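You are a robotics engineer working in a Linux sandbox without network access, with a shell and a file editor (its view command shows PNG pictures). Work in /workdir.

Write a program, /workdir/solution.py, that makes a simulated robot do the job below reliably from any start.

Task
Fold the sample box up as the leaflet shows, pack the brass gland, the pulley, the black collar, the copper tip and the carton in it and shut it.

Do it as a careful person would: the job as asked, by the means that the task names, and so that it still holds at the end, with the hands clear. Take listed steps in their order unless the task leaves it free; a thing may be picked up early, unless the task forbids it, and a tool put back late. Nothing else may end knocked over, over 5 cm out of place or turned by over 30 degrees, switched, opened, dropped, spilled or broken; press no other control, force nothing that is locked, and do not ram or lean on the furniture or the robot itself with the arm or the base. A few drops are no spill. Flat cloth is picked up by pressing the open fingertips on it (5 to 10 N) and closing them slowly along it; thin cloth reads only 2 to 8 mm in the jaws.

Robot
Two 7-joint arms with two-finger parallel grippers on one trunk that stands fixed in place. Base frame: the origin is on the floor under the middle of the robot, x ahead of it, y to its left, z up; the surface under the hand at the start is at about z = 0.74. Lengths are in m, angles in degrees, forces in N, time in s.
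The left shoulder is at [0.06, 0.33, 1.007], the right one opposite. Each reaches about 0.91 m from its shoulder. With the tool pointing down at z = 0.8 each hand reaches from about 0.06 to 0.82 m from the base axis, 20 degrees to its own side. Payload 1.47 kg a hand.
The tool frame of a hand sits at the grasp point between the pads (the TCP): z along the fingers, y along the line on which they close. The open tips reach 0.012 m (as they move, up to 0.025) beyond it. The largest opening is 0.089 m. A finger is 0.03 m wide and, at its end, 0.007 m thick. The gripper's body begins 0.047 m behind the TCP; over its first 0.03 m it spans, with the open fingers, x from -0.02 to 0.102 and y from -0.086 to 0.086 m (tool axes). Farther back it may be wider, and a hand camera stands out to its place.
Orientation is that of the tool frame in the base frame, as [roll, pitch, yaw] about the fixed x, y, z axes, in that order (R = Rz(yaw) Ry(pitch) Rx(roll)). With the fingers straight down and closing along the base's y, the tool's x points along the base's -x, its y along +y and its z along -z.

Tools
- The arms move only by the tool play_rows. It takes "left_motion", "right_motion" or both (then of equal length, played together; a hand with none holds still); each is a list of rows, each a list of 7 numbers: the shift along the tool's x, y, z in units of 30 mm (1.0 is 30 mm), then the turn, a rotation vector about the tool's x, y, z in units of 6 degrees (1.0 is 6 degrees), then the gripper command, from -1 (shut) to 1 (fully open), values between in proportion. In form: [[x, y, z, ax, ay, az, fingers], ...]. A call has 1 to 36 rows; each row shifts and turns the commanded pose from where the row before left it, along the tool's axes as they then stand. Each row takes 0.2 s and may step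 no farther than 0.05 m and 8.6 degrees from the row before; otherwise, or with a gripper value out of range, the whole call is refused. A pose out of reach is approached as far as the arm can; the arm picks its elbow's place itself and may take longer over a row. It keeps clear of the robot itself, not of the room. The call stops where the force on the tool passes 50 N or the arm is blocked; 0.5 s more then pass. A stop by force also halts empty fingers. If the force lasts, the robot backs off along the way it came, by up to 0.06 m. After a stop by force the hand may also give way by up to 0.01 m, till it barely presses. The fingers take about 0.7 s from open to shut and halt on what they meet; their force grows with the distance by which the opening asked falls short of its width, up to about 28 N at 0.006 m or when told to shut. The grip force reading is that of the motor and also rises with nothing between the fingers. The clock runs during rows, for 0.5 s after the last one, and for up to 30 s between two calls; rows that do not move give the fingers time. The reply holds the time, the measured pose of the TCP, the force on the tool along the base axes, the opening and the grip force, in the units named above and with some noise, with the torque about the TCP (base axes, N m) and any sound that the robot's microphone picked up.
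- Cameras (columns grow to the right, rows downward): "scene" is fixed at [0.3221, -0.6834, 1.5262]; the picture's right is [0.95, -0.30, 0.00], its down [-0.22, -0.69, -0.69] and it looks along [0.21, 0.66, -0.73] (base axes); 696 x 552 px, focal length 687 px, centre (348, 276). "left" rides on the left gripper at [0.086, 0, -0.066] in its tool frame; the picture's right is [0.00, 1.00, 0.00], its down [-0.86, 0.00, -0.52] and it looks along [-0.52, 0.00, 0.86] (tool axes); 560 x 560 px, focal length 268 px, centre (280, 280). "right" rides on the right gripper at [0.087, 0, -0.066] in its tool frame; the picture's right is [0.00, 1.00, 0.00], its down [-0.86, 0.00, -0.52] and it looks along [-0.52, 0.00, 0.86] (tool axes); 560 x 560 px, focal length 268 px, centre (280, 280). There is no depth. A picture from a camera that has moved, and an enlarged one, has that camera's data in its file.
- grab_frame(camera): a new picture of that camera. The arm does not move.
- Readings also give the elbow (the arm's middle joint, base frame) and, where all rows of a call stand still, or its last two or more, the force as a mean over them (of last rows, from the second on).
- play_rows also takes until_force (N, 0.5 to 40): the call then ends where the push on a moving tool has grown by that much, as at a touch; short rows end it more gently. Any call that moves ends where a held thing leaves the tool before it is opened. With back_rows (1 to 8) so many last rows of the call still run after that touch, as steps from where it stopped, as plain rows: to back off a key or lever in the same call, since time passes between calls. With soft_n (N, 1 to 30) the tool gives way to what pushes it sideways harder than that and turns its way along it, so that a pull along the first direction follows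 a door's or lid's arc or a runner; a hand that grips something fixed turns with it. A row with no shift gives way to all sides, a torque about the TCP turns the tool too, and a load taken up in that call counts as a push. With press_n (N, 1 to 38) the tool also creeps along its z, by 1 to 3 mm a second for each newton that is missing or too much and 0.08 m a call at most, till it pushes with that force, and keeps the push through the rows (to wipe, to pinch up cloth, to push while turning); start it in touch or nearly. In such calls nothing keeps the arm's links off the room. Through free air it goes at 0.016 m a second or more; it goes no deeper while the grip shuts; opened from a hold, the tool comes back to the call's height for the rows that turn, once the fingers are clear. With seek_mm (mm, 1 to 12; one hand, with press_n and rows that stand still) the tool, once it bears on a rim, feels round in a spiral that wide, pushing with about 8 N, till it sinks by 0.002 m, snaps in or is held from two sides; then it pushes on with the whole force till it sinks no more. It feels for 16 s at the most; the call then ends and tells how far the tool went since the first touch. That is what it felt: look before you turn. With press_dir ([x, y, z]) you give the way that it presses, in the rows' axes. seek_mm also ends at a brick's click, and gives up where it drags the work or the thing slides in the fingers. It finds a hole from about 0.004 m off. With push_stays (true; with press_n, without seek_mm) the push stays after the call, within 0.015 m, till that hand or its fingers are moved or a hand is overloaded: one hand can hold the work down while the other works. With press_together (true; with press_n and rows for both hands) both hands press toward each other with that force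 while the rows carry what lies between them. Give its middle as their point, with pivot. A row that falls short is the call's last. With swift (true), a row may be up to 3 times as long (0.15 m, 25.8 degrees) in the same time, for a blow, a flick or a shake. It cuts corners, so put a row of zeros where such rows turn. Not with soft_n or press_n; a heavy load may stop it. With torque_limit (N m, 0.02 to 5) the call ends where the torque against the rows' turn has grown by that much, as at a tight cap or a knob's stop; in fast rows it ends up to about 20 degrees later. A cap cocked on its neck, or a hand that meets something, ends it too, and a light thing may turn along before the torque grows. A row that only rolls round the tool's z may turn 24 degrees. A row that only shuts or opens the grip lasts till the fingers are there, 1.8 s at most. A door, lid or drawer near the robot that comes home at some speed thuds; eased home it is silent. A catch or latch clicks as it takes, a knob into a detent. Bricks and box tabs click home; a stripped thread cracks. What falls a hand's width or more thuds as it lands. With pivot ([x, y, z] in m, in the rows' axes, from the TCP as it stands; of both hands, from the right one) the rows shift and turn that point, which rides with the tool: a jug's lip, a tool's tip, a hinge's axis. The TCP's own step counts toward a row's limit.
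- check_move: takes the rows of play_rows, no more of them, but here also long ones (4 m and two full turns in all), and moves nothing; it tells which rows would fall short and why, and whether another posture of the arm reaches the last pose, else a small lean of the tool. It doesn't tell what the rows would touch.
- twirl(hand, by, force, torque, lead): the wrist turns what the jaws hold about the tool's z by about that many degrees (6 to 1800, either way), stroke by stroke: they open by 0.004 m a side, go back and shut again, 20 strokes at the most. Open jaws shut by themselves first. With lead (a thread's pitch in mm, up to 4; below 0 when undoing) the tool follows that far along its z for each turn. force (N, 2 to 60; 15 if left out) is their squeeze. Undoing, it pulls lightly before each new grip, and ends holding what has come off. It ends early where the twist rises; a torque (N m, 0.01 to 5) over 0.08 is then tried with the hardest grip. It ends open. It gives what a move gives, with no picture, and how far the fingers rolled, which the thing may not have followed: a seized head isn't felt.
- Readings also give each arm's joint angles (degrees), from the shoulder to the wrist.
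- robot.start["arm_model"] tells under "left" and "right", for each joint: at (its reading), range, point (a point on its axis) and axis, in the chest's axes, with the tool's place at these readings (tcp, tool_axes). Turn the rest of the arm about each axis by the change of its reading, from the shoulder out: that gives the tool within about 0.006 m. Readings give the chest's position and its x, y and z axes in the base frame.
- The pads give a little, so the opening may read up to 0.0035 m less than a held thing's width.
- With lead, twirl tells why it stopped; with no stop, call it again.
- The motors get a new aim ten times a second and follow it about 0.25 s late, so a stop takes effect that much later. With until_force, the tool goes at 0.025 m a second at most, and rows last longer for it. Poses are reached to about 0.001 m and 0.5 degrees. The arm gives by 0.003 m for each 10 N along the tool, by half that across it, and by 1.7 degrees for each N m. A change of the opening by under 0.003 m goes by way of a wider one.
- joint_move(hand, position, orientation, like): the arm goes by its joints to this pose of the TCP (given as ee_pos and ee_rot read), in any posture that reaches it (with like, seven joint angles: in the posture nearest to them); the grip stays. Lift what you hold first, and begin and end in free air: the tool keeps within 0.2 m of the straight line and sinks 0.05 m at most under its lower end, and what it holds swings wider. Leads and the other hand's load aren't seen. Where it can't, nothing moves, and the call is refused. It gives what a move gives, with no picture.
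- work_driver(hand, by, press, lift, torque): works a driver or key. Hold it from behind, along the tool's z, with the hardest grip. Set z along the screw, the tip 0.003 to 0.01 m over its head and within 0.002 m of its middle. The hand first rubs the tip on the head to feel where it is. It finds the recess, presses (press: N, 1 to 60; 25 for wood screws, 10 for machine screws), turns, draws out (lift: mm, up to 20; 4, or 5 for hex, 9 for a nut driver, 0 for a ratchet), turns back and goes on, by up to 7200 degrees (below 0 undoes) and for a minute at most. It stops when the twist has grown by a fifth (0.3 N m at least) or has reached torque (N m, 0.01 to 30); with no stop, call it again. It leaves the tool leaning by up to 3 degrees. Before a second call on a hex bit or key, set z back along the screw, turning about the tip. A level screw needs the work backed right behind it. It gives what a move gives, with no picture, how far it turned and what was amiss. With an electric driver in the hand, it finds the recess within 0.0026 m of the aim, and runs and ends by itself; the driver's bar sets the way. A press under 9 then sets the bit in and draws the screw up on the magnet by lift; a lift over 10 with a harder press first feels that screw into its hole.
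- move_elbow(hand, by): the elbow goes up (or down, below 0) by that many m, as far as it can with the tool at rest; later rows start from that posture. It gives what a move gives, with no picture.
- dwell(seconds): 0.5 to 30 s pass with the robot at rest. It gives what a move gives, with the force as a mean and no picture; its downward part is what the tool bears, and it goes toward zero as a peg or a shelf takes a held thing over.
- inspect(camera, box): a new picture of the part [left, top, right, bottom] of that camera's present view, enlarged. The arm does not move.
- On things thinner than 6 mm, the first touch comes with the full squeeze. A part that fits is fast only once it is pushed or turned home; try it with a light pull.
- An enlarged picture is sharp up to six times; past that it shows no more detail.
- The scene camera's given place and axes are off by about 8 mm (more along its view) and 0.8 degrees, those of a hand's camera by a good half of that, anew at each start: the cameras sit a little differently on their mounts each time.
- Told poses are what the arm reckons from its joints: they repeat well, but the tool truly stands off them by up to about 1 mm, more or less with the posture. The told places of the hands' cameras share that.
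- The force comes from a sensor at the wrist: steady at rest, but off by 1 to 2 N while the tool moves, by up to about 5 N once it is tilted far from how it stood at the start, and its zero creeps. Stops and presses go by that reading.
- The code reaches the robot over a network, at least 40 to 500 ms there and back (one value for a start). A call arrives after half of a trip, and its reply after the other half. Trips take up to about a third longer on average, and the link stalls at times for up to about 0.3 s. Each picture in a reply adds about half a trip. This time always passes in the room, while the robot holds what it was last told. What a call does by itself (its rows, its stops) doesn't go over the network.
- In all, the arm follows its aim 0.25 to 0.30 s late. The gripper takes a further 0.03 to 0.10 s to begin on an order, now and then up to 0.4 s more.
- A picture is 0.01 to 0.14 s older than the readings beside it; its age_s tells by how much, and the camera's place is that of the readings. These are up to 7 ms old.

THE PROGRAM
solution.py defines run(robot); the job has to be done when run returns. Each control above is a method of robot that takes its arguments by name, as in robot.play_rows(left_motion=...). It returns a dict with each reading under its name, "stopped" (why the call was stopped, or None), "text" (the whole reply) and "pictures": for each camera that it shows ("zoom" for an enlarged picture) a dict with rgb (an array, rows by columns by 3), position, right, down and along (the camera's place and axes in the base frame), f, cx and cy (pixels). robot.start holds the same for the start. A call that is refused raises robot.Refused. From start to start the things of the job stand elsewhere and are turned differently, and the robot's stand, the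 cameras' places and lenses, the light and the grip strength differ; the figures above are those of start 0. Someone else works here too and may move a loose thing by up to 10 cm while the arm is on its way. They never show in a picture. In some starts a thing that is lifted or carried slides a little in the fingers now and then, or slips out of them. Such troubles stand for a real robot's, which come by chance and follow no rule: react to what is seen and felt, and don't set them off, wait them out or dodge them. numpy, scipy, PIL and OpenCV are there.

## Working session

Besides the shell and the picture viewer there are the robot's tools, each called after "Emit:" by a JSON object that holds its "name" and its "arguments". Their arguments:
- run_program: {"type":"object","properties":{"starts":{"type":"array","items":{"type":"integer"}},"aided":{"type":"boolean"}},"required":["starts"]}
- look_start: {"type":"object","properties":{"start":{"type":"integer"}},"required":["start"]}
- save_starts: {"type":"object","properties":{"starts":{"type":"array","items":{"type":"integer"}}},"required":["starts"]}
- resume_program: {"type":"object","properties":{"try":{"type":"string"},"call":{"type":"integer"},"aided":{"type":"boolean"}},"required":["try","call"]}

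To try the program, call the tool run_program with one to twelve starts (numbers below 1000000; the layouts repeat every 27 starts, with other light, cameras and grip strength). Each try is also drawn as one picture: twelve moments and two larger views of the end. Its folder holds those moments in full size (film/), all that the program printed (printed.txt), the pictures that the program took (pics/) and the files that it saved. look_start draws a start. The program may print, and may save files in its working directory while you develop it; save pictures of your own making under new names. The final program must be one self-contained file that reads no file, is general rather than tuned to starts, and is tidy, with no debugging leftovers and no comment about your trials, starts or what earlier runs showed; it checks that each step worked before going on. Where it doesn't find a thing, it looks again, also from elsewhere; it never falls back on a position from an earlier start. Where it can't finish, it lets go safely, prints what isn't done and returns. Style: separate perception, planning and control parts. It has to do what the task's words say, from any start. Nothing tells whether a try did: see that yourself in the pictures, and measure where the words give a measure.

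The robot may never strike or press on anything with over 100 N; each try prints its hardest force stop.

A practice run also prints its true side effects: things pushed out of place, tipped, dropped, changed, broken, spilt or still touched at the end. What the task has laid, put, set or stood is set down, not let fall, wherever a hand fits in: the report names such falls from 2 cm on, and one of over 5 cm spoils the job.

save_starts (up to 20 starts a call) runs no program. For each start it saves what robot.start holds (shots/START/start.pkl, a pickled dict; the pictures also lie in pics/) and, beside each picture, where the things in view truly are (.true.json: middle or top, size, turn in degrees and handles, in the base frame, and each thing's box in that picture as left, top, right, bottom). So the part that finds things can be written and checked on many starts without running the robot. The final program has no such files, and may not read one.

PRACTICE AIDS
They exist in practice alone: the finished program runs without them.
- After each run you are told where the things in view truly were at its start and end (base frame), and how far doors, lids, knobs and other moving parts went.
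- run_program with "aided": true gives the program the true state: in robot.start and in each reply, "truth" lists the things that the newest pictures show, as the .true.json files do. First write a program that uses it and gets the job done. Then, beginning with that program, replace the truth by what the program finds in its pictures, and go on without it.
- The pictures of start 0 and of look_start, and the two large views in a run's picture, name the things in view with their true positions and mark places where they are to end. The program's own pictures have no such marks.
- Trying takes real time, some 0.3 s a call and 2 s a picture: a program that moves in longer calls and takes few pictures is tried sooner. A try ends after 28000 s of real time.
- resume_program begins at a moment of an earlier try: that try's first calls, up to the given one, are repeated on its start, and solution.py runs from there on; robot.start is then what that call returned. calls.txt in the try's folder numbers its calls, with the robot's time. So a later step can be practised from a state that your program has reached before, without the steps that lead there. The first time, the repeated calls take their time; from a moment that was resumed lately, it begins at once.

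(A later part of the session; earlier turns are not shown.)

```bash
cd /workdir && cat src/6_job.py
```

```text
# ======================================================================================================
# The job
# ======================================================================================================

TRIES = 7
LOOKS = 4
STROKES = 8
CARRY_HEIGHT = 58
LOCKED = 82
SHUT = 176


class Scene:
    """What is known of the table, the box and the parts, and the looks that keep it up to date."""

    def __init__(self, arms):
        self.arms = arms
        self.eyes = {hand: Eye() for hand in HANDS}
        self.table = self.box = None
        self.folds, self.parts = {}, {}
        self.springy = set()
        self.last_views = []

    def view(self, hand):
        screens = [solid @ pose.axes.T + pose.tcp
                   for pose in map(self.arms.measured, HANDS) for solid in gripper_solids(pose.gap)]
        return View(self.arms.picture(hand), self.eyes[hand], screens)

    def views_from(self, frame, pose_of):
        self.arms.travel(frame, **{hand: [pose_of(hand)] for hand in HANDS})
        return [self.view(hand) for hand in HANDS]

    def overview(self, aside=0):
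        """Six views from high above the table."""
        self.arms.travel(ROOM, **{hand: [raised(Hand(self.arms, hand, ROOM).aim, 320)] for hand in HANDS})
        return [view for x, camera in ((550, U), (550, -U), (340, -U)) for view in self.views_from(
            ROOM, lambda hand: Pose(vec(x, (225 + aside) * SIGN[hand], 340), tool_axes(camera), 89))]

    def survey(self, aside):
        views = self.overview(aside)
        for eye in self.eyes.values():
            eye.learn_colours([view for view in views if view.eye is eye])
        rough = search_box(views, {})
        if rough is None:
            raise Trouble("the blank is not seen")
        self.box, fit = calibrate(views, rough, 4)
        self.table = find_table(views, self.box)
        if fit.agreement < 0.5 or self.table is None:
            raise Trouble("the blank and the table are not seen clearly")
        self.parts = {}
        self.find_parts(views)

    def find_parts(self, views):
        for name in [name for name in PARTS if not self.spot(name, views)]:
            self.search(name)

    def calibrate_closely(self, lookout):
        views = [view for inward in (False, True)
                 for view in self.views_from(self.box, partial(watch_pose, lookout=lookout._replace(inward=inward)))]
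        self.locate_box(views)
        self.box, _ = calibrate(views, self.box, 2)

    def watch(self, lookout, creases=()):
        """Looks at the box from both sides: where it is, and how far these creases are folded."""
        for _ in range(2):
            believed = self.box
            self.locate_box(self.views_from(believed, partial(watch_pose, lookout=lookout)), creases)
            if np.linalg.norm(self.box.xy - believed.xy) < 15:
                return

    def locate_box(self, views, creases=()):
        """Fits the box where it was. If that fits badly, it is searched for, in the end from high above."""
        def sighted(rough):
            return sight_box(views, rough, self.folds, self.springy, creases)
        yaws = self.box.yaw + (np.arange(-45, 46, 3) if self.folds else np.arange(0, 360, 3))
        best = sighted(self.box)
        if best.agreement < 0.72:
            best = max(best, sighted(search_box(views, self.folds, yaws)), key=lambda sighting: sighting.agreement)
        if best.agreement < 0.5:
            views = self.overview()
            best = sighted(search_box(views, self.folds, yaws))
        if best.agreement < 0.5:
            raise Trouble("the box is not found")
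        self.box, self.last_views = best.place, views
        self.folds.update(best.angles)

    def solids(self, without):
        """Everything on the table that a hand has to keep clear of."""
        return (standing_solids(self.table) + [self.box.to_base(solid) for solid in joined(box_solids(self.folds))]
                + self.other_parts(without))

    def other_parts(self, name):
        return [solid for other, place in self.parts.items() if other != name
                for solid in part_solids(other, place, self.floor(place))]

    def floor(self, place):
        """The height of what a part at this place stands on."""
        point = self.box.to_local(place.to_base(np.zeros(3)))
        flat = [solid for solid in joined(box_solids(self.folds)) if solid[:, 2].max() < 2 * CARD]
        return CARD if clearance(point, flat) <= 0 else 0.0

    def rough_place(self, name, views, grid):
        others = [part_solids(other, place)[0] for other, place in self.parts.items() if other != name]
        return search_part(views, name, grid, self.table, others)

    def shows_part_in(self, area):
        """Whether the last look at the box showed a part in this area."""
        places = [self.rough_place(name, self.last_views, Grid.around(self.box.xy, 300)) for name in PARTS]
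        return any(place and clearance(place.to_base(np.zeros(3)), area) < 10 for place in places)

    def spot(self, name, views, near=None):
        """Finds a part in these views, anywhere on the table or near a place."""
        place = self.rough_place(name, views, Grid.around(near.xy, 150) if near else Grid(150, 1000, -800, 800))
        if place is None:
            return False
        view = min(views, key=lambda view: np.linalg.norm(view.position[:2] - place.xy))
        fitted, fit = fit_part(view, name, place, self.floor(place))
        self.parts[name] = fitted if fit.count > 8 and fit.agreement > 0.3 else place
        return True

    def search(self, name):
        """Looks for a part all over the table."""
        if not any(self.spot(name, self.overview(aside)) for aside in (0, 150, -60)):
            raise Trouble(f"the {name} is not found")

    def holds(self, name):
        return lies_in_box(name, self.parts[name], self.box)


class Job:
    def __init__(self, robot):
        self.arms = Arms(robot)
        self.scene = Scene(self.arms)
        self.stations = self.station = None
        self.packed = set()

    def steps(self):
        """The leaflet's steps in its order, with the packing before its last one."""
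        steps = [("find the blank and the parts", self.survey), ("make room to fold", self.make_room)]
        steps += [(f"fold the {hand} side up", partial(self.fold_side, hand)) for hand in HANDS]
        steps += [(f"fold the {hand} ears in", partial(self.fold_ears, hand)) for hand in HANDS[::-1]]
        steps += [("raise the front wall", self.raise_front), ("lock the front wall", self.lock_front),
                  ("pull the box nearer", partial(self.drag_to, 1)), ("fold the back wall", self.fold_back)]
        steps += [(f"fold the {hand} wing", partial(self.fold_wing, hand)) for hand in HANDS]
        steps += [("fold the flap", self.fold_flap), ("set the box ready for packing", partial(self.drag_to, 2))]
        steps += [(f"pack the {name}", partial(self.pack, name)) for name in SLOTS]
        return steps + [("shut the lid", self.shut_lid)]

    def carry_out(self, title, step):
        """Runs a step until its own checks pass. Tells whether they did."""
        for _ in range(TRIES):
            try:
                self.unwind()
                self.keep_clear()
                step()
                return True
            except Exception as trouble:
                print(f"{title}: {trouble}")
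                self.recover()
        return False

    def recover(self):
        """Lets go, takes the hands clear and looks again."""
        try:
            self.let_go()
            if self.station:
                self.watch(*self.scene.springy)
            elif self.stations:
                self.scene.find_parts(self.scene.overview())
        except Exception as trouble:
            print(f"while taking the hands clear: {trouble}")

    def let_go(self):
        for hand in self.hands(ROOM):
            if self.arms.carrying and hand.grips:
                hand.feel((3 - tip_of(hand.aim)[2]) * W, 3)
                self.arms.carrying = None
            if hand.grips:
                hand.grip(hand.pose.gap + 14)
            hand.rise(TRAVEL_HEIGHT)
        self.arms.carrying = None

    def unwind(self):
        for hand in filter(self.arms.is_wound, HANDS):
            self.spread()
            self.arms.unwind(hand)

    def leave(self):
        self.let_go()
        self.spread()
        self.arms.travel(ROOM, **{hand: [rest_pose(hand)] for hand in HANDS})

    def hands(self, frame=None, first="left"):
        return [Hand(self.arms, name, frame or self.scene.box) for name in (first, OTHER[first])]

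    def spread(self):
        """Lifts the hands and moves them apart, so that they can turn."""
        paths = {}
        for hand in self.hands(self.scene.box if self.station else ROOM):
            s, above = SIGN[hand.name], raised(hand.aim, max(tip_of(hand.aim)[2], 135))
            paths[hand.name] = [above, shifted(above, s * V * max(130 - s * above.tcp[1], 0))]
        self.arms.travel(hand.frame, **paths)

    def watch(self, *creases):
        self.spread()
        self.scene.watch(self.station.lookout, creases)

    def stand_by(self, **poses):
        """Takes each hand beside the box, high up, turned as for the pose it will go to."""
        self.arms.travel(self.scene.box, **{hand: [
            tip_pose((min(pose.tcp[0], 150), 130 * SIGN[hand], 130), pose.axes, pose.gap)]
            for hand, pose in poses.items()})

    def expect(self, crease, angle, least):
        """Looks whether a crease that was just folded has come to rest near that angle."""
        self.scene.folds[crease] = angle
        self.scene.springy.add(crease)
        self.watch(crease)
        if self.scene.folds[crease] < least:
            raise Trouble(f"the {crease} stands at {self.scene.folds[crease]:.0f} degrees only")

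    # --- getting ready ------------------------------------------------------------------------------------

    def survey(self):
        self.scene.survey(0 if self.scene.box is None else 60)
        self.stations = choose_stations(self.scene.table, self.scene.box)

    def make_room(self):
        scene, goal = self.scene, self.stations[0].place
        self.clear(work_area(self.stations) + swept_area(plan_slide(scene.box, goal, scene.table)))
        self.slide(goal)
        scene.calibrate_closely(self.stations[0].lookout)
        self.station = self.stations[0]

    def clear(self, area):
        """Puts aside the parts that stand in the area, and those that only a leaning hand reaches."""
        scene = self.scene
        while True:
            grasps = {name: self.plan_grasp(name) for name, place in scene.parts.items()}
            due = [name for name, grasp in grasps.items() if grasp.lean or clearance(
                np.vstack(part_solids(name, scene.parts[name])), area) < 0]
            if not due:
                return
            name = max(due, key=lambda name: clearance(
                gripper_points(placed(ROOM, grasps[name].pose)), scene.solids(name)))
            self.park(name, area)

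    def keep_clear(self):
        """Until the packing begins, puts aside any part that has got in the way."""
        if self.station and self.station is not self.stations[-1]:
            area = work_area(self.stations)
            if self.scene.shows_part_in(area):
                self.scene.find_parts(self.scene.overview())
                self.clear(area)
                self.watch()

    def slide(self, goal):
        """Slides the flat blank to its place, stroke by stroke, under the shut fingertips of both hands.
        A stroke may fall short or be stopped: the look before the next one tells how far the blank has come."""
        scene = self.scene
        for _ in range(STROKES):
            self.spread()
            x, y, _ = np.clip(scene.box.to_base(56 * U), (380, -120, 0), (540, 120, 0))
            scene.locate_box(scene.views_from(
                ROOM, lambda hand: Pose(vec(x, y + 130 * SIGN[hand], 230), tool_axes(U), 88)))
            if np.linalg.norm(scene.box.xy - goal.xy) < 8 and abs(scene.box.yaw) < 3.5:
                return
            way = plan_slide(scene.box, goal, scene.table, scene.other_parts(None))
            reached, stroke = plan_stroke(way, scene.table)
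            self.arms.play({name: [raised(poses[0], TABLE_Z + h) for h in (80, 38)] for name, poses in stroke.items()},
                           45, True)
            if self.arms.play({name: [shifted(poses[0], 3 * W)] for name, poses in stroke.items()}, until_force=4):
                raise Trouble("something lies on the blank")
            pressing = dict(press_n=12, press_dir=[0, 0, 1])
            self.arms.play({name: [self.arms.aim[name]] * 7 for name in HANDS}, **pressing)
            with suppress(Trouble):
                self.arms.play({name: [raised(pose, tip_of(self.arms.aim[name])[2]) for pose in poses]
                                for name, poses in stroke.items()}, **pressing)
            self.arms.play({name: [shifted(self.arms.aim[name], 15 * W)] for name in HANDS})
            scene.box = reached
        raise Trouble("the blank does not follow the fingers")

    def drag_to(self, stage):
        """Moves the box to a station by its front wall, unless it stands there."""
        self.station = self.stations[stage]
        if self.at_station():
            return
        grip, hand = double_wall_grip(0, 20), self.hands()[1]
        self.arms.travel(self.scene.box, left=[shifted(watch_pose("left", Lookout(0, 140, True)), 150 * V)])
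        hand.pinch(grip, 40, 3 * CARD)
        self.scene.box = hand.frame = self.station.place
        hand.move(grip, stride=20)
        hand.unpinch(40)
        self.watch()
        if not self.at_station():
            raise Trouble("the box has not come to its place")

    def at_station(self):
        return np.linalg.norm(self.scene.box.xy - self.station.place.xy) < 12 and abs(self.scene.box.yaw) < 4

    # --- folding ------------------------------------------------------------------------------------------

    def fold_panel(self, name, hand, crease, camera, holding, limit, force, arc=()):
        """This hand folds a panel over while the other one holds the card down."""
        pusher, holder = self.hands(first=hand)
        self.stand_by(**{hand: edge_pose(crease, camera), holder.name: holding})
        pusher.travel(raised(edge_pose(crease, camera), TRAVEL_HEIGHT))
        angle = self.scene.folds.setdefault(name, 0)
        self.scene.springy.add(name)
        with holder.holding_down(holding, 28, crease.outward, arc=arc):
            pusher.fold_over(crease, camera, max(angle, 0), limit, force)

    def fold_on_lid(self, name, hand, crease, camera, holding, limit, force):
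        """The raised lid is pressed flat for this. That tips the tray up, so the tray is pressed down afterwards."""
        self.drag_to(1)
        self.fold_panel(name, hand, crease, camera, holding, limit, force, lid_arc(holding))
        holder, pressing = self.hands(first=hand)[1], tray_press(holding)
        holder.travel(raised(holder.aim, 135), raised(pressing, 135), raised(pressing, 55))
        holder.move(pressing, stride=10)

    def fold_side(self, hand):
        self.fold_panel(f"{hand} side", hand, SIDE[hand], U, floor_holder_pose(OTHER[hand]), 138, 20)
        self.scene.folds.update({f"{hand} front ear": -8, f"{hand} back ear": -8})
        self.expect(f"{hand} side", 78, 64)

    def fold_ears(self, side):
        hand, holder = self.hands(first=side)
        holding, folds = floor_holder_pose(holder.name), self.scene.folds
        self.stand_by(**{side: holding._replace(gap=48), holder.name: holding})
        with holder.holding_down(holding, 25):
            for end, ear in ((-1, f"{side} front ear"), (1, f"{side} back ear")):
                if folds[ear] < 85:
                    sweep, pinch, release = ear_poses(side, end, folds[f"{side} side"])
                    hand.travel(raised(sweep[0], 80), sweep[0])
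                    hand.move(*sweep[1:], pinch)
                    hand.shut_on(2 * CARD)
                    hand.move(release[0], *release)
                    folds[ear] = 92
        self.watch()

    def raise_front(self):
        """Creases the inner wall and then, gripping it, the front wall."""
        holder, hand = self.hands()
        folds = self.scene.folds
        self.stand_by(left=front_holder_pose(), right=edge_pose(INNER_WALL, -V))
        hand.travel(raised(edge_pose(INNER_WALL, -V), 110))
        self.scene.springy |= {"front wall", "inner wall"}
        folds.update({name: max(folds.get(name, 0), 0) for name in ("front wall", "inner wall")})
        with holder.holding_down(front_holder_pose(), 40, -U):
            if folds["inner wall"] < 15:
                hand.lift_edge(INNER_WALL, -V, folds["inner wall"])
            else:
                hand.travel(raised(shifted(inner_wall_push(24, 60), -14 * U), 80))
            hand.move(shifted(inner_wall_push(24, 60), -8 * U))
            hand.move(*[inner_wall_push(angle, 60 if angle < 60 else 50) for angle in range(24, 81, 8)])
            hand.move(*[inner_wall_grip(6, 78, gap) for gap in (40, 28, 16, 6, 0)])
            hand.shut_on(CARD)
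            arc = [(6, 78), (20, 72), (40, 60), (60, 48), (74, 38), (84, 28)]
            hand.move(*[inner_wall_grip(*angles) for angles in arc + [(70, 34), (46, 38)]], stride=6)
            hand.unpinch(30, 40)
        folds.update({"wall top": 7, "inner wall": 36})
        self.expect("front wall", 36, 15)

    def lock_front(self):
        folds = self.scene.folds
        if folds["front wall"] < LOCKED:
            self.roll_front_over()
        folds.update({"wall top": 86, "inner wall": 94, "left side": 90, "right side": 90})
        self.expect("front wall", 90, LOCKED)
        folds.update({"front wall": 90, "inner wall": 94, "left side": 90, "right side": 90})
        self.scene.springy.clear()

    def roll_front_over(self):
        """One hand holds both sides upright, the other rolls the front wall over their ears."""
        holder, hand = self.hands()
        folds, holding = self.scene.folds, [ears_press(angle) for angle in (76, 80, 85, 90)]
        tipping, rolling = roll_over_poses(hanging_low=folds["wall top"] > 15)
        self.stand_by(left=holding[0], right=tipping[0])
        hand.travel(raised(tipping[0], 110))
        holder.travel(raised(holding[0], 110), raised(holding[0], 60))
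        holder.move(*holding, stride=2.5)
        self.arms.clicks = 0
        try:
            hand.travel(tipping[0])
            hand.move(*tipping[1:], stride=6)
            folds.update({"front wall": 50, "wall top": 30, "inner wall": 76})
            with suppress(OutOfReach):
                hand.move(*rolling, double_wall_grip(-15, 16), stride=2.5)
            if not 2.5 * CARD < hand.squeeze() < 6 * CARD:
                raise Trouble("the inner wall has not come down")
            holder.move(shifted(holder.aim, 30 * W))
            holder.travel(raised(holder.aim, 85), shifted(raised(latch_pose(), 85), (90, 50, 0)))
            self.press_tabs_home()
        finally:
            hand.unpinch(76)

    def press_tabs_home(self):
        """While one hand pinches the double wall and eases off, the other presses on its top."""
        frame = self.scene.box
        outer_face = tip_of(self.hands()[1].pose, -U)[0]
        self.scene.box = Place(*frame.to_base((outer_face - DOUBLE_WALL_U + 1.5 * CARD) * U)[:2], frame.yaw)
        presser, hand = self.hands()
        for _ in range(TRIES):
            with presser.holding_down(latch_pose(), 35, height=48):
                for gap in (6, 7, 7.5, 8, 8.5, 9):
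                    hand.move(*[hand.aim._replace(gap=gap)] * 4)
                    if self.arms.clicks >= 2:
                        hand.grip(13)
                        return
                    if hand.grip(0) > 4 * CARD:
                        break
        raise Trouble("the tabs do not click into their slots")

    def fold_back(self):
        """The tray is tipped onto the back wall and back again, which leaves the wall and the lid raised."""
        self.drag_to(1)
        hand = self.hands()[0]
        self.stand_by(left=tipping_grip(0))
        hand.pinch(tipping_grip(0), 30, CARD)
        self.scene.folds.setdefault("back wall", 0)
        self.scene.springy.add("back wall")
        arc = [tipping_grip(angle) for angle in np.linspace(0, TIPPED, 8)]
        with suppress(OutOfReach):
            hand.move(*arc, stride=8)
        hand.move(*arc[-2::-1], stride=8)
        hand.unpinch()
        self.expect("back wall", 28, 18)

    def fold_wing(self, hand):
        self.fold_on_lid(f"{hand} wing", hand, WING[hand], U, lid_holder_pose(OTHER[hand]), 140, 25)
        self.expect(f"{hand} wing", 91, 82)

    def fold_flap(self):
        """The flap is creased less than the wings: its spring against the front wall will hold the lid shut."""
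        self.fold_on_lid("flap", "left", FLAP, V, flap_holder_pose(), 118, 0)
        self.expect("flap", 57, 40)

    # --- moving the parts ---------------------------------------------------------------------------------

    def work_alone(self, name):
        """Gives this hand the table: the other one goes to its rest."""
        hand, other = self.hands(ROOM, name)
        if np.linalg.norm(other.aim.tcp - rest_pose(other.name).tcp) > 10:
            other.travel(raised(other.aim, max(tip_of(other.aim)[2], TRAVEL_HEIGHT)), rest_pose(other.name))
        hand.rise(TRAVEL_HEIGHT)
        return hand

    def plan_grasp(self, name):
        place = self.scene.parts[name]
        return plan_grasp(name, place, self.scene.floor(place), self.scene.solids(name))

    def approach(self, name):
        """Looks at a part from just above until it is where it was thought to be. Gives the grasp for it."""
        scene, part = self.scene, PARTS[name]
        for _ in range(LOOKS):
            grasp, believed = self.plan_grasp(name), scene.parts[name]
            hand, pose = self.work_alone(grasp.hand), grasp.pose._replace(gap=grasp.opening)
            hand.travel(raised(pose, TRAVEL_HEIGHT), raised(pose, 75))
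            if self.arms.is_wound(hand.name):
                self.arms.unwind(hand.name)
                hand.travel(raised(pose, TRAVEL_HEIGHT), raised(pose, 75))
            if not scene.spot(name, [scene.view(hand.name)], believed):
                scene.search(name)
            found = scene.parts[name]
            roll = wrap(found.yaw - believed.yaw, part.period) if part.period else 0
            if np.linalg.norm(found.xy - believed.xy) < 6 and abs(roll) < 10:
                return grasp._replace(
                    pose=Pose(pose.tcp + (*(found.xy - believed.xy), 0), turn(W, roll) @ pose.axes, pose.gap))
        raise Trouble(f"the {name} is not seen steadily")

    def pick(self, name, grasp):
        """Lifts a part, upright or on its side. Gives the pose in which the hand would hold it on the table.
        The fingers are told to close only as far as a firm grip needs, so that they don't flick a slipping part."""
        hand, pose, part = Hand(self.arms, grasp.hand, ROOM), grasp.pose, PARTS[name]
        floor = self.scene.floor(self.scene.parts[name])
        hand.move(raised(pose, 55))
        if hand.move(pose, until_force=4) and hand.pose.tcp[2] > pose.tcp[2] + 3:
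            raise Trouble(f"the fingers touch something beside the {name}")
        width = hand.grip(0)
        if not min(part.width, part.height) - 5 < width < part.width + 7:
            raise Trouble(f"the {name} is not in the fingers")
        hand.grip(width - 8)
        self.arms.carrying = name
        hand.move(shifted(hand.aim, (CARRY_HEIGHT - floor) * W), stride=20)
        return shifted(pose, -floor * W)

    def put_down(self, hand, name, way, pose):
        """Carries the part along a way and lowers it till it stands."""
        gap = hand.aim.gap
        try:
            hand.travel(*[raised(p, CARRY_HEIGHT + GRIP_HEIGHT[name])._replace(gap=gap)
                          for p in [hand.aim, *way, pose]])
            if not hand.grips:
                raise Slipped(f"the {name} left the fingers")
            height = np.inf
            while hand.move(shifted(pose, -5 * W, gap), until_force=2.5) and hand.pose.tcp[2] < height - 1.5:
                height = hand.pose.tcp[2]
                if height < pose.tcp[2] + 2:
                    break
        finally:
            self.scene.parts[name] = Place(*hand.frame.to_base(tip_of(hand.pose))[:2],
                                           hand.frame.yaw + lean_and_heading(hand.pose.axes)[1])
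        if hand.pose.tcp[2] > pose.tcp[2] + 10:
            return False
        self.arms.carrying = None
        hand.grip(hand.pose.gap + 7)
        hand.move(shifted(hand.aim, 30 * W), stride=15)
        hand.rise(100)
        return True

    def set_aside(self, hand, name, pose, area):
        scene, start = self.scene, tip_of(pose)[:2]
        spot = parking_spot(hand, start, scene.table, area, scene.other_parts(name))
        if not self.put_down(Hand(self.arms, hand, ROOM), name, [], shifted(pose, (*(spot - start), 0))):
            raise Trouble(f"something is in the way of the {name}")

    def park(self, name, area):
        grasp = self.approach(name)
        self.set_aside(grasp.hand, name, self.pick(name, grasp), area)

    def put_in(self, name):
        """Takes a part into the box from the side, clear of the lid. One that has slid into it is set down anew."""
        scene, grasp = self.scene, self.approach(name)
        if scene.holds(name) and grasp.room < 1:
            return
        hand, pose = Hand(self.arms, grasp.hand, scene.box), plan_packing(grasp.hand, name, scene.box,
                                                                          scene.other_parts(name))
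        self.pick(name, grasp)
        if not self.put_down(hand, name, way_into_box(hand.aim, pose), pose):
            on_table = seen_from(ROOM, placed(scene.box, shifted(pose, -CARD * W)))
            self.set_aside(hand.name, name, on_table, work_area([self.station]))
            raise Trouble(f"the {name} does not go down into the box")

    def pack(self, name):
        """Packs this part, and again any earlier one that is no longer seen in the box."""
        scene, due = self.scene, list(SLOTS)[:list(SLOTS).index(name) + 1]
        for part in due:
            if part not in self.packed:
                self.put_in(part)
                self.packed.add(part)
        self.watch()
        self.work_alone("left")
        self.arms.travel(scene.box, left=[look_in_pose()])
        view = scene.view("left")
        for part in due:
            if not scene.spot(part, [view], scene.parts[part]) or not scene.holds(part):
                self.packed.remove(part)
        if len(self.packed) < len(due):
            raise Trouble("not seen in the box: " + ", ".join(part for part in due if part not in self.packed))

    # --- shutting -----------------------------------------------------------------------------------------

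    def shut_lid(self):
        self.watch()
        pusher, holder = self.hands()
        folds = self.scene.folds
        if folds["back wall"] + folds.setdefault("lid", 0) > SHUT:
            return
        back, start = folds["back wall"], min(folds["back wall"] + folds["lid"], 120)
        way = [lid_push(np.interp(angle, (start, start + 69), (back, 89)), angle) for angle in np.arange(start, 137, 5)]
        holding, backstop = side_grip(holder.name, -25, 35, U, -45), backstop_pose()
        self.stand_by(left=way[0], right=holding)
        holder.pinch(holding, 30, CARD)
        pusher.travel(raised(pusher.aim, 190), raised(shifted(way[0], 22 * U), 190), shifted(way[0], 14 * U))
        self.scene.springy.add("lid")
        pusher.move(*way)
        holder.unpinch(20, 50)
        holder.travel(tip_pose((-40, -170, 90), tool_axes(U, -U, 20), 30), shifted(backstop, (25, -160, 45)),
                      shifted(backstop, (25, 0, 6)))
        holder.move(backstop, stride=10)
        pusher.move(*[lid_push(89, angle) for angle in (142, 148, 155)])
        for pose in tuck_poses():
            pusher.move(pose, pose)
            if np.linalg.norm(pusher.force) > 20:
                raise Trouble("the lid does not go down")
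        pusher.move(shifted(pusher.aim, 15 * W), stride=8)
        pusher.rise(135)
        holder.travel(shifted(holder.aim, 25 * U), shifted(backstop, (25, -130, 45)))
        folds.update({"back wall": 88, "flap": 90, "left wing": 90, "right wing": 90})
        self.scene.springy = {"back wall"}
        self.expect("lid", 92, 0)
        if self.scene.folds["back wall"] + self.scene.folds["lid"] < SHUT:
            raise Trouble("the lid has sprung up again")


def run(robot):
    job = Job(robot)
    left_to_do = job.steps()
    while left_to_do and job.carry_out(*left_to_do[0]):
        left_to_do.pop(0)
    job.carry_out("take the hands clear", job.leave)
    print("Not done: " + "; ".join(title for title, _ in left_to_do) if left_to_do else "The box is packed and shut.")
```

```bash
cd /workdir && cat /tmp/fp.py; cat tools/lib.py; cat tools/build.py; cat dev/shim.py
```

```text
import sys,glob,json,pickle,time
exec(open('/workdir/tools/lib.py').read())
from PIL import Image
def pic(f):
    j=json.load(open(f[:-4]+'.json')); j['rgb']=np.array(Image.open(f).convert('RGB')); return j
def hand_of(p):
    r,d,a=[np.array(p[k]) for k in('right','down','along')]
    x=-0.855*d-0.519*a; z=-0.519*d+0.855*a; A=np.column_stack([x,r,z])
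    return np.array(p['position'])*1000-A@(86,0,-66),A
for run in sorted(glob.glob('/workdir/runs/09[067]_*')):
    try: st=pickle.load(open(run+'/state3.pkl','rb'))
    except Exception: continue
    eyes={h:Eye() for h in HANDS}
    for h in HANDS: vars(eyes[h]).update(st['eyes'][h])
    table=Table(*st['table']); parts={n:Place(*v) for n,v in st['parts'].items()}
    fs=sorted(glob.glob(run+'/pics/*.png')); out=[]; n=0; seen=0; t=time.time()
    for a,b in zip(fs,fs[1:]):
        if a.endswith('left.png') and b.endswith('right.png') and int(b.split('/')[-1][:3])==int(a.split('/')[-1][:3])+1:
            P=[pic(a),pic(b)]; H=[hand_of(p) for p in P]
            if not(H[0][0][2]<935 and H[0][1][1,0]<-.9): continue
            sc=[s@A.T+c for c,A in H for s in gripper_solids(88)]
            views=[View(p,eyes[h],sc) for p,h in zip(P,HANDS)]; n+=1
            area=work_area([Station(Place(*x[0]),None,x[2]) for x in st['stations']])
            mid=(H[0][0]+H[1][0])[:2]/2-(30 if H[0][0][2]<890 else 130,0)
            for name in parts:
                others=[part_solids(o,p)[0] for o,p in parts.items() if o!=name]
                pl=search_part(views,name,Grid.around(mid,300),table,others)
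                if pl is not None:
                    d=clearance(pl.to_base(np.zeros(3)),area)
                    if d<14: out.append((a.split('/')[-1][:3],name[:3],*map(int,pl.xy),round(d)))
    print(run[-11:],n,seen,'%.1fs'%((time.time()-t)/max(n,1)),out)
import pickle,json,glob,sys,os,time
for _f in ('1_base','2_models','3_perception','4_planning','5_control','6_job'):
    _p=f'/workdir/src/{_f}.py'
    if os.path.exists(_p): exec(compile(open(_p).read(),_p,'exec'))
np.set_printoptions(precision=1,suppress=True,linewidth=200)
def load_eyes(st):
    eyes={h:Eye() for h in HANDS}
    for h in HANDS: vars(eyes[h]).update({'grey':st['eyes'][h]['table']+(0.3,0.03,0),**st['eyes'][h]})
    return eyes
def own_screens(pic,gap=89):
    A=np.array([pic['right'],pic['down'],pic['along']]); C=np.array([[0,1,0],[-.856,0,-.517],[-.517,0,.856]]); R=A.T@C
    p=np.array(pic['position'])*1000-R@vec(86,0,-66)
    return [s@R.T+p for s in gripper_solids(gap)]
def true_box(T): b=T['sample box']; return Place(b['centre'][0]*1000,b['centre'][1]*1000,b['yaw']+90)
def shot_truth(s):
    T={}
    for f in glob.glob(f'/workdir/shots/{s}/pics/*.true.json'):
        for t in json.load(open(f))['things']: T[t['name']]=t
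    return T
def overlay(view,rgb,solids,col=(255,0,0),k=1):
    im=cv2.resize(rgb,None,fx=k,fy=k,interpolation=cv2.INTER_CUBIC) if rgb.shape[0]==view.shape[0] else rgb
    for s in solids:
        c=view.project(s)
        if not np.isnan(c).any(): cv2.polylines(im,[cv2.convexHull(np.round(((c+.5)*k-.5)*16).astype(np.int32))],True,col,1,cv2.LINE_AA,4)
    return im
"""build.py final | build.py [stop=N] [from=RUN:STEP] [tries=N] [x=experiment.py]"""
import sys,glob,pickle,os
os.chdir('/workdir')
src=''.join(open(f).read() for f in sorted(glob.glob('src/*.py')))
if sys.argv[1:]!=['final']:
    o=dict(a.split('=') for a in sys.argv[1:]); state=None
    if 'from' in o:
        r,k=o['from'].split(':'); d=glob.glob(f'runs/{r}*')[0]; state=open(f'{d}/state{k}.pkl','rb').read(); print('resume',os.path.basename(d),'call',pickle.loads(state)['n'])
    src+=f"\nMODEL_SRC={open('dev/model.py').read()!r}\nSTATE={state!r}\nSTOP={o.get('stop',99)}\nTRIES={o.get('tries','TRIES')}\n"+open('dev/shim.py').read()
    if 'x' in o: src+=open(o['x']).read()
open('solution.py','w').write(src); compile(src,'solution.py','exec')


# ---- dev shim ----
import pickle, os, sys, time, traceback
np.set_printoptions(precision=1,suppress=True,linewidth=220)
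_M={}; exec(open('/workdir/dev/model.py').read(),_M) if False else exec(MODEL_SRC,_M)
_log=open('log.txt','w',buffering=1)
def L(*a): print(*a,file=_log)
_print=print
def print(*a,**k):
    _print(*a,**k)
    if 'file' not in k: _print('PRINT',*a,file=_log)
    if sys.exc_info()[0] and not isinstance(sys.exc_info()[1],Trouble): L(traceback.format_exc())
class Spy:
    def __init__(s,r,n): s.r=r; s.n=n; s.start=r.start; s.Refused=r.Refused; s.T={}; s.job=None; s.ways={}; s.seen={}; s.pressing=False; s.see(r.start); s.shown={}
    def see(s,o):
        if o.get('truth'):
            s.T={k:t for k,t in s.T.items() if k=='sample box'}
            for t in o['truth']:
                s.T[t['name']]=t; n=t['name']
                if n in PARTS or n=='sample box':
                    c=np.array(t['centre'])*1000; old=s.seen.get(n); s.seen[n]=c
                    if old is not None and np.linalg.norm(c-old)>15 and not (s.job and (s.job.arms.carrying==n or n=='sample box' and s.pressing)): L('   MOVED',n,c-old,'tilt',t['tilt'])
    def true_box(s):
        T=s.T; b=T.get('sample box')
        if not b: return None
        yaw=b['yaw']+90
        for n1,n2,k in(('left side','right side',-90),('back wall','front wall',0)):
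            if 'sample box '+n1 in T and 'sample box '+n2 in T:
                d=np.array(T['sample box '+n1]['pivot'])-T['sample box '+n2]['pivot']; y=heading(d)+k
                if abs(wrap(y-yaw))<1.2: yaw=yaw+wrap(y-yaw)/2
        return Place(b['centre'][0]*1000,b['centre'][1]*1000,yaw)
    def state(s):
        tb=s.true_box(); sc=s.job.scene; out=''
        if tb and sc.box:
            sh=lambda n:''.join(w[0] for w in n[11:].split())
            now={sh(n):round(t['now']) for n,t in s.T.items() if 'now' in t}
            out=' '.join(f'{k}={v}' for k,v in now.items() if abs(v-s.shown.get(k,0))>=2); s.shown.update({k:v for k,v in now.items() if abs(v-s.shown.get(k,0))>=2})
            d=sc.box.to_local(tb.to_base(np.zeros(3))); b=s.T['sample box']
            out+=f" box({d[0]:.0f},{d[1]:.0f};{wrap(tb.yaw-sc.box.yaw):.1f}"+(f" tilt{b['tilt']}" if b['tilt'] else '')+')'
        return out
    def joints(s,h,o):
        J=np.array(o[h+'_joint angles']); old=s.shown.get(h,J*0)
        if abs(J[2]-old[2])<30 and not(np.abs(J[[0,2,4,6]]).max()>170 and np.abs(J-old).max()>20): return ''
        s.shown[h]=J; return ' J'+str([round(x) for x in J]).replace(' ','')
    def __getattr__(s,name):
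        f=getattr(s.r,name)
        def call(**kw):
            s.n+=1; s.pressing='press_n' in kw or name=='play_rows' and 0<s.job.arms.reply['right_finger_gap']<.02 and s.job.arms.reply['right_gripper_force']>10; o=f(**kw); s.see(o)
            if name=='play_rows':
                a=s.job.arms; fr=s.job.scene.box if s.job.station else ROOM; hs=[h for h in HANDS if h+'_motion' in kw]
                W_={h:s.ways[h] if h in hs else [a.measured(h)] for h in HANDS}; n=max(map(len,W_.values()))
                cl=min(_M['clearance'](*[W_[h][min(k,len(W_[h])-1)] for h in HANDS]) for k in range(n))
                a.reply=o; parts=[]
                for h in hs:
                    H=Hand(a,h,fr); F=H.force
                    parts.append(f"{h[0].upper()}({','.join('%.0f'%x for x in tip_of(H.pose))})g{H.pose.gap:.1f}"+(f" F({','.join('%.0f'%x for x in F)})" if np.linalg.norm(F)>1.5 else '')+s.joints(h,o))
                extra=[l[:150] for l in o['text'].split('\n') if not re.match(r'(left|right)(_| joints allow)|chest|time_s|stop',l)]
                st=o['stopped'] or ''; st='touch' if 'as much' in st else 'LEFT-TOOL' if 'held thing' in st else st[:90]
                held=''
                if a.carrying in s.T:
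                    t=s.T[a.carrying]; P=a.measured(hs[0]); held=f"held{(np.array(t['centre'])*1000-tip_of(P))@P.axes} t{t['tilt']}"
                L(s.n,'%.0fs'%o['time_s'],*parts,st,'P%d'%kw['press_n'] if 'press_n' in kw else '',s.state(),held,*extra,f'!!CLEAR {cl:.0f}' if cl<8 else '')
            elif name in('move_elbow','joint_move'): L(s.n,'%.0fs'%o['time_s'],name,kw['hand'],o[kw['hand']+'_joint angles'],o['stopped'] or '')
            return o
        return call
def _spy_methods():
    rows=Arms.rows
    def rows2(self,hand,way): self.robot.ways[hand]=way; return rows(self,hand,way)
    Arms.rows=rows2
    lb=Scene.locate_box
    def lb2(self,views,creases=()):
        _last['ag']=[]; ok=False
        try: lb(self,views,creases); ok=True
        finally: L('   FIT',ok,'a',_last['ag'],vec(*self.box),{k:round(v) for k,v in self.folds.items() if k in self.springy},self.arms.robot.state())
    Scene.locate_box=lb2
    sp_=Scene.spot
    def spot2(self,name,views,near=None):
        ok=sp_(self,name,views,near); sp=self.arms.robot; p=self.parts.get(name); f=_last['fit']; t=sp.T.get(name)
        L('   SPOT',name,ok,ok and vec(*p),f'n{f.count} a{f.agreement:.2f}',*( ['err',vec(p.x-t['centre'][0]*1000,p.y-t['centre'][1]*1000,wrap(p.yaw-t['yaw']-30*('gland' in name),PARTS[name].period or .001)),'tilt',t['tilt']] if t and ok else [])); return ok
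    Scene.spot=spot2
_last={}
_fo=fit_outline
def fit_outline(*a,**k): _last['fit']=_fo(*a,**k); return _last['fit']
_fp=fit_part
def fit_part(*a,**k): r=_fp(*a,**k); _last['fit']=r[1]; return r
_sb=sight_box
def sight_box(*a): r=_sb(*a); _last['ag'].append(round(float(r.agreement),2)); return r
_cal=calibrate
def calibrate(views,place,doubt):
    p,f=_cal(views,place,doubt); L('   CAL',vec(*p),f'n{f.count} a{f.agreement:.2f}',np.round(f.values[3:],2).tolist()); return p,f
_spy_methods()
def _dump(job,k):
    sc=job.scene; a=job.arms
    plain=lambda x:{n:tuple(v) for n,v in x.items()}
    st=dict(k=k,n=a.robot.n,aim=plain(a.aim),zero=a.force_zero,eyes={h:vars(e) for h,e in sc.eyes.items()},table=sc.table and tuple(sc.table),box=sc.box and tuple(sc.box),folds=sc.folds,parts=plain(sc.parts),springy=sc.springy,
        stations=job.stations and [(tuple(s.place),tuple(s.lookout),s.area) for s in job.stations],station=job.station and (tuple(job.station.place),tuple(job.station.lookout),job.station.area),
        extra={n:v for n,v in vars(job).items() if n not in('arms','scene','stations','station')})
    pickle.dump(st,open(f'state{k}.pkl','wb'))
def _load(job,st):
    sc=job.scene; a=job.arms
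    a.aim={h:Pose(*v) for h,v in st['aim'].items()}; a.force_zero=st['zero']
    for h in HANDS: vars(sc.eyes[h]).update({'grey':st['eyes'][h]['table']+(0.3,0.03,0),**st['eyes'][h]} if st['eyes'][h]['table'] is not None else {})
    sc.table=st['table'] and Table(*st['table']); sc.box=st['box'] and Place(*st['box']); sc.folds=st['folds']; sc.parts={n:Place(*v) for n,v in st['parts'].items()}; sc.springy=st['springy']
    S=lambda s:Station(Place(*s[0]),Lookout(*s[1]) if type(s[1]) is tuple else s[1],s[2])
    job.stations=st['stations'] and [S(s) for s in st['stations']]; job.station=st['station'] and S(st['station']); vars(job).update(st['extra'])
    if job.stations and type(job.stations[0].lookout) is int:
        k=[s.lookout for s in job.stations].index(job.station.lookout) if job.station else None; old=job.stations
        job.stations=choose_stations(sc.table,old[0].place); job.stations[0]=job.stations[0]._replace(place=old[0].place); job.station=job.station and job.stations[k]
def run(robot):
    st=pickle.loads(STATE) if STATE else None
    if 'left_ee_pos' not in robot.start: robot.start=robot.dwell(seconds=0.5); st['n']+=1
    spy=Spy(robot,st['n'] if st else 0); job=spy.job=Job(spy); k0=0
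    if st: _load(job,st); k0=st['k']
    if 'experiment' in globals(): return experiment(job)
    steps=job.steps()
    for k in range(k0,min(len(steps),STOP)):
        _dump(job,k); L(f'## {k} {steps[k][0]} (resume at call {spy.n})')
        try: ok=job.carry_out(*steps[k])
        except Exception: L(traceback.format_exc()); raise
        if k==0 and ok: L('   table',vec(*job.scene.table[:4]),'stations',[vec(*s.place) for s in job.stations],'obst',[(o.min(0),o.max(0)) for o in job.scene.table.obstacles])
        if not ok: print('FAILED at',k,steps[k][0]); break
    else: _dump(job,k+1); L(f'## {k+1} end (resume at call {spy.n})'); print('reached',k+1)
    if STOP>len(steps): job.leave()
def snap(job,name,pt=(0,0,30),size=260,cam='scene'):
    from PIL import Image
    r=job.arms.robot; p=r.grab_frame(camera=cam)['pictures'][cam] if cam!='scene' or 'scene' not in _last else _last['scene']; _last[cam]=p
    q=(job.scene.box.to_base(pt)/1000-p['position'])@np.array([p['right'],p['down'],p['along']]).T; c=vec(p['cx'],p['cy'])+p['f']*q[:2]/q[2]; h=p['f']*size/2000/q[2]
    z=r.inspect(camera=cam,box=[int(np.clip(x,0,550 if cam!="scene" or i%2 else 690)) for i,x in enumerate((c[0]-h,c[1]-h,c[0]+h,c[1]+h))])['pictures']['zoom']; Image.fromarray(z['rgb']).save(name+'.png')
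def resync(job,n,hands=HANDS):
    a=job.arms; a.robot.n=n
    for h in hands: a.aim[h]=a.measured(h)
```

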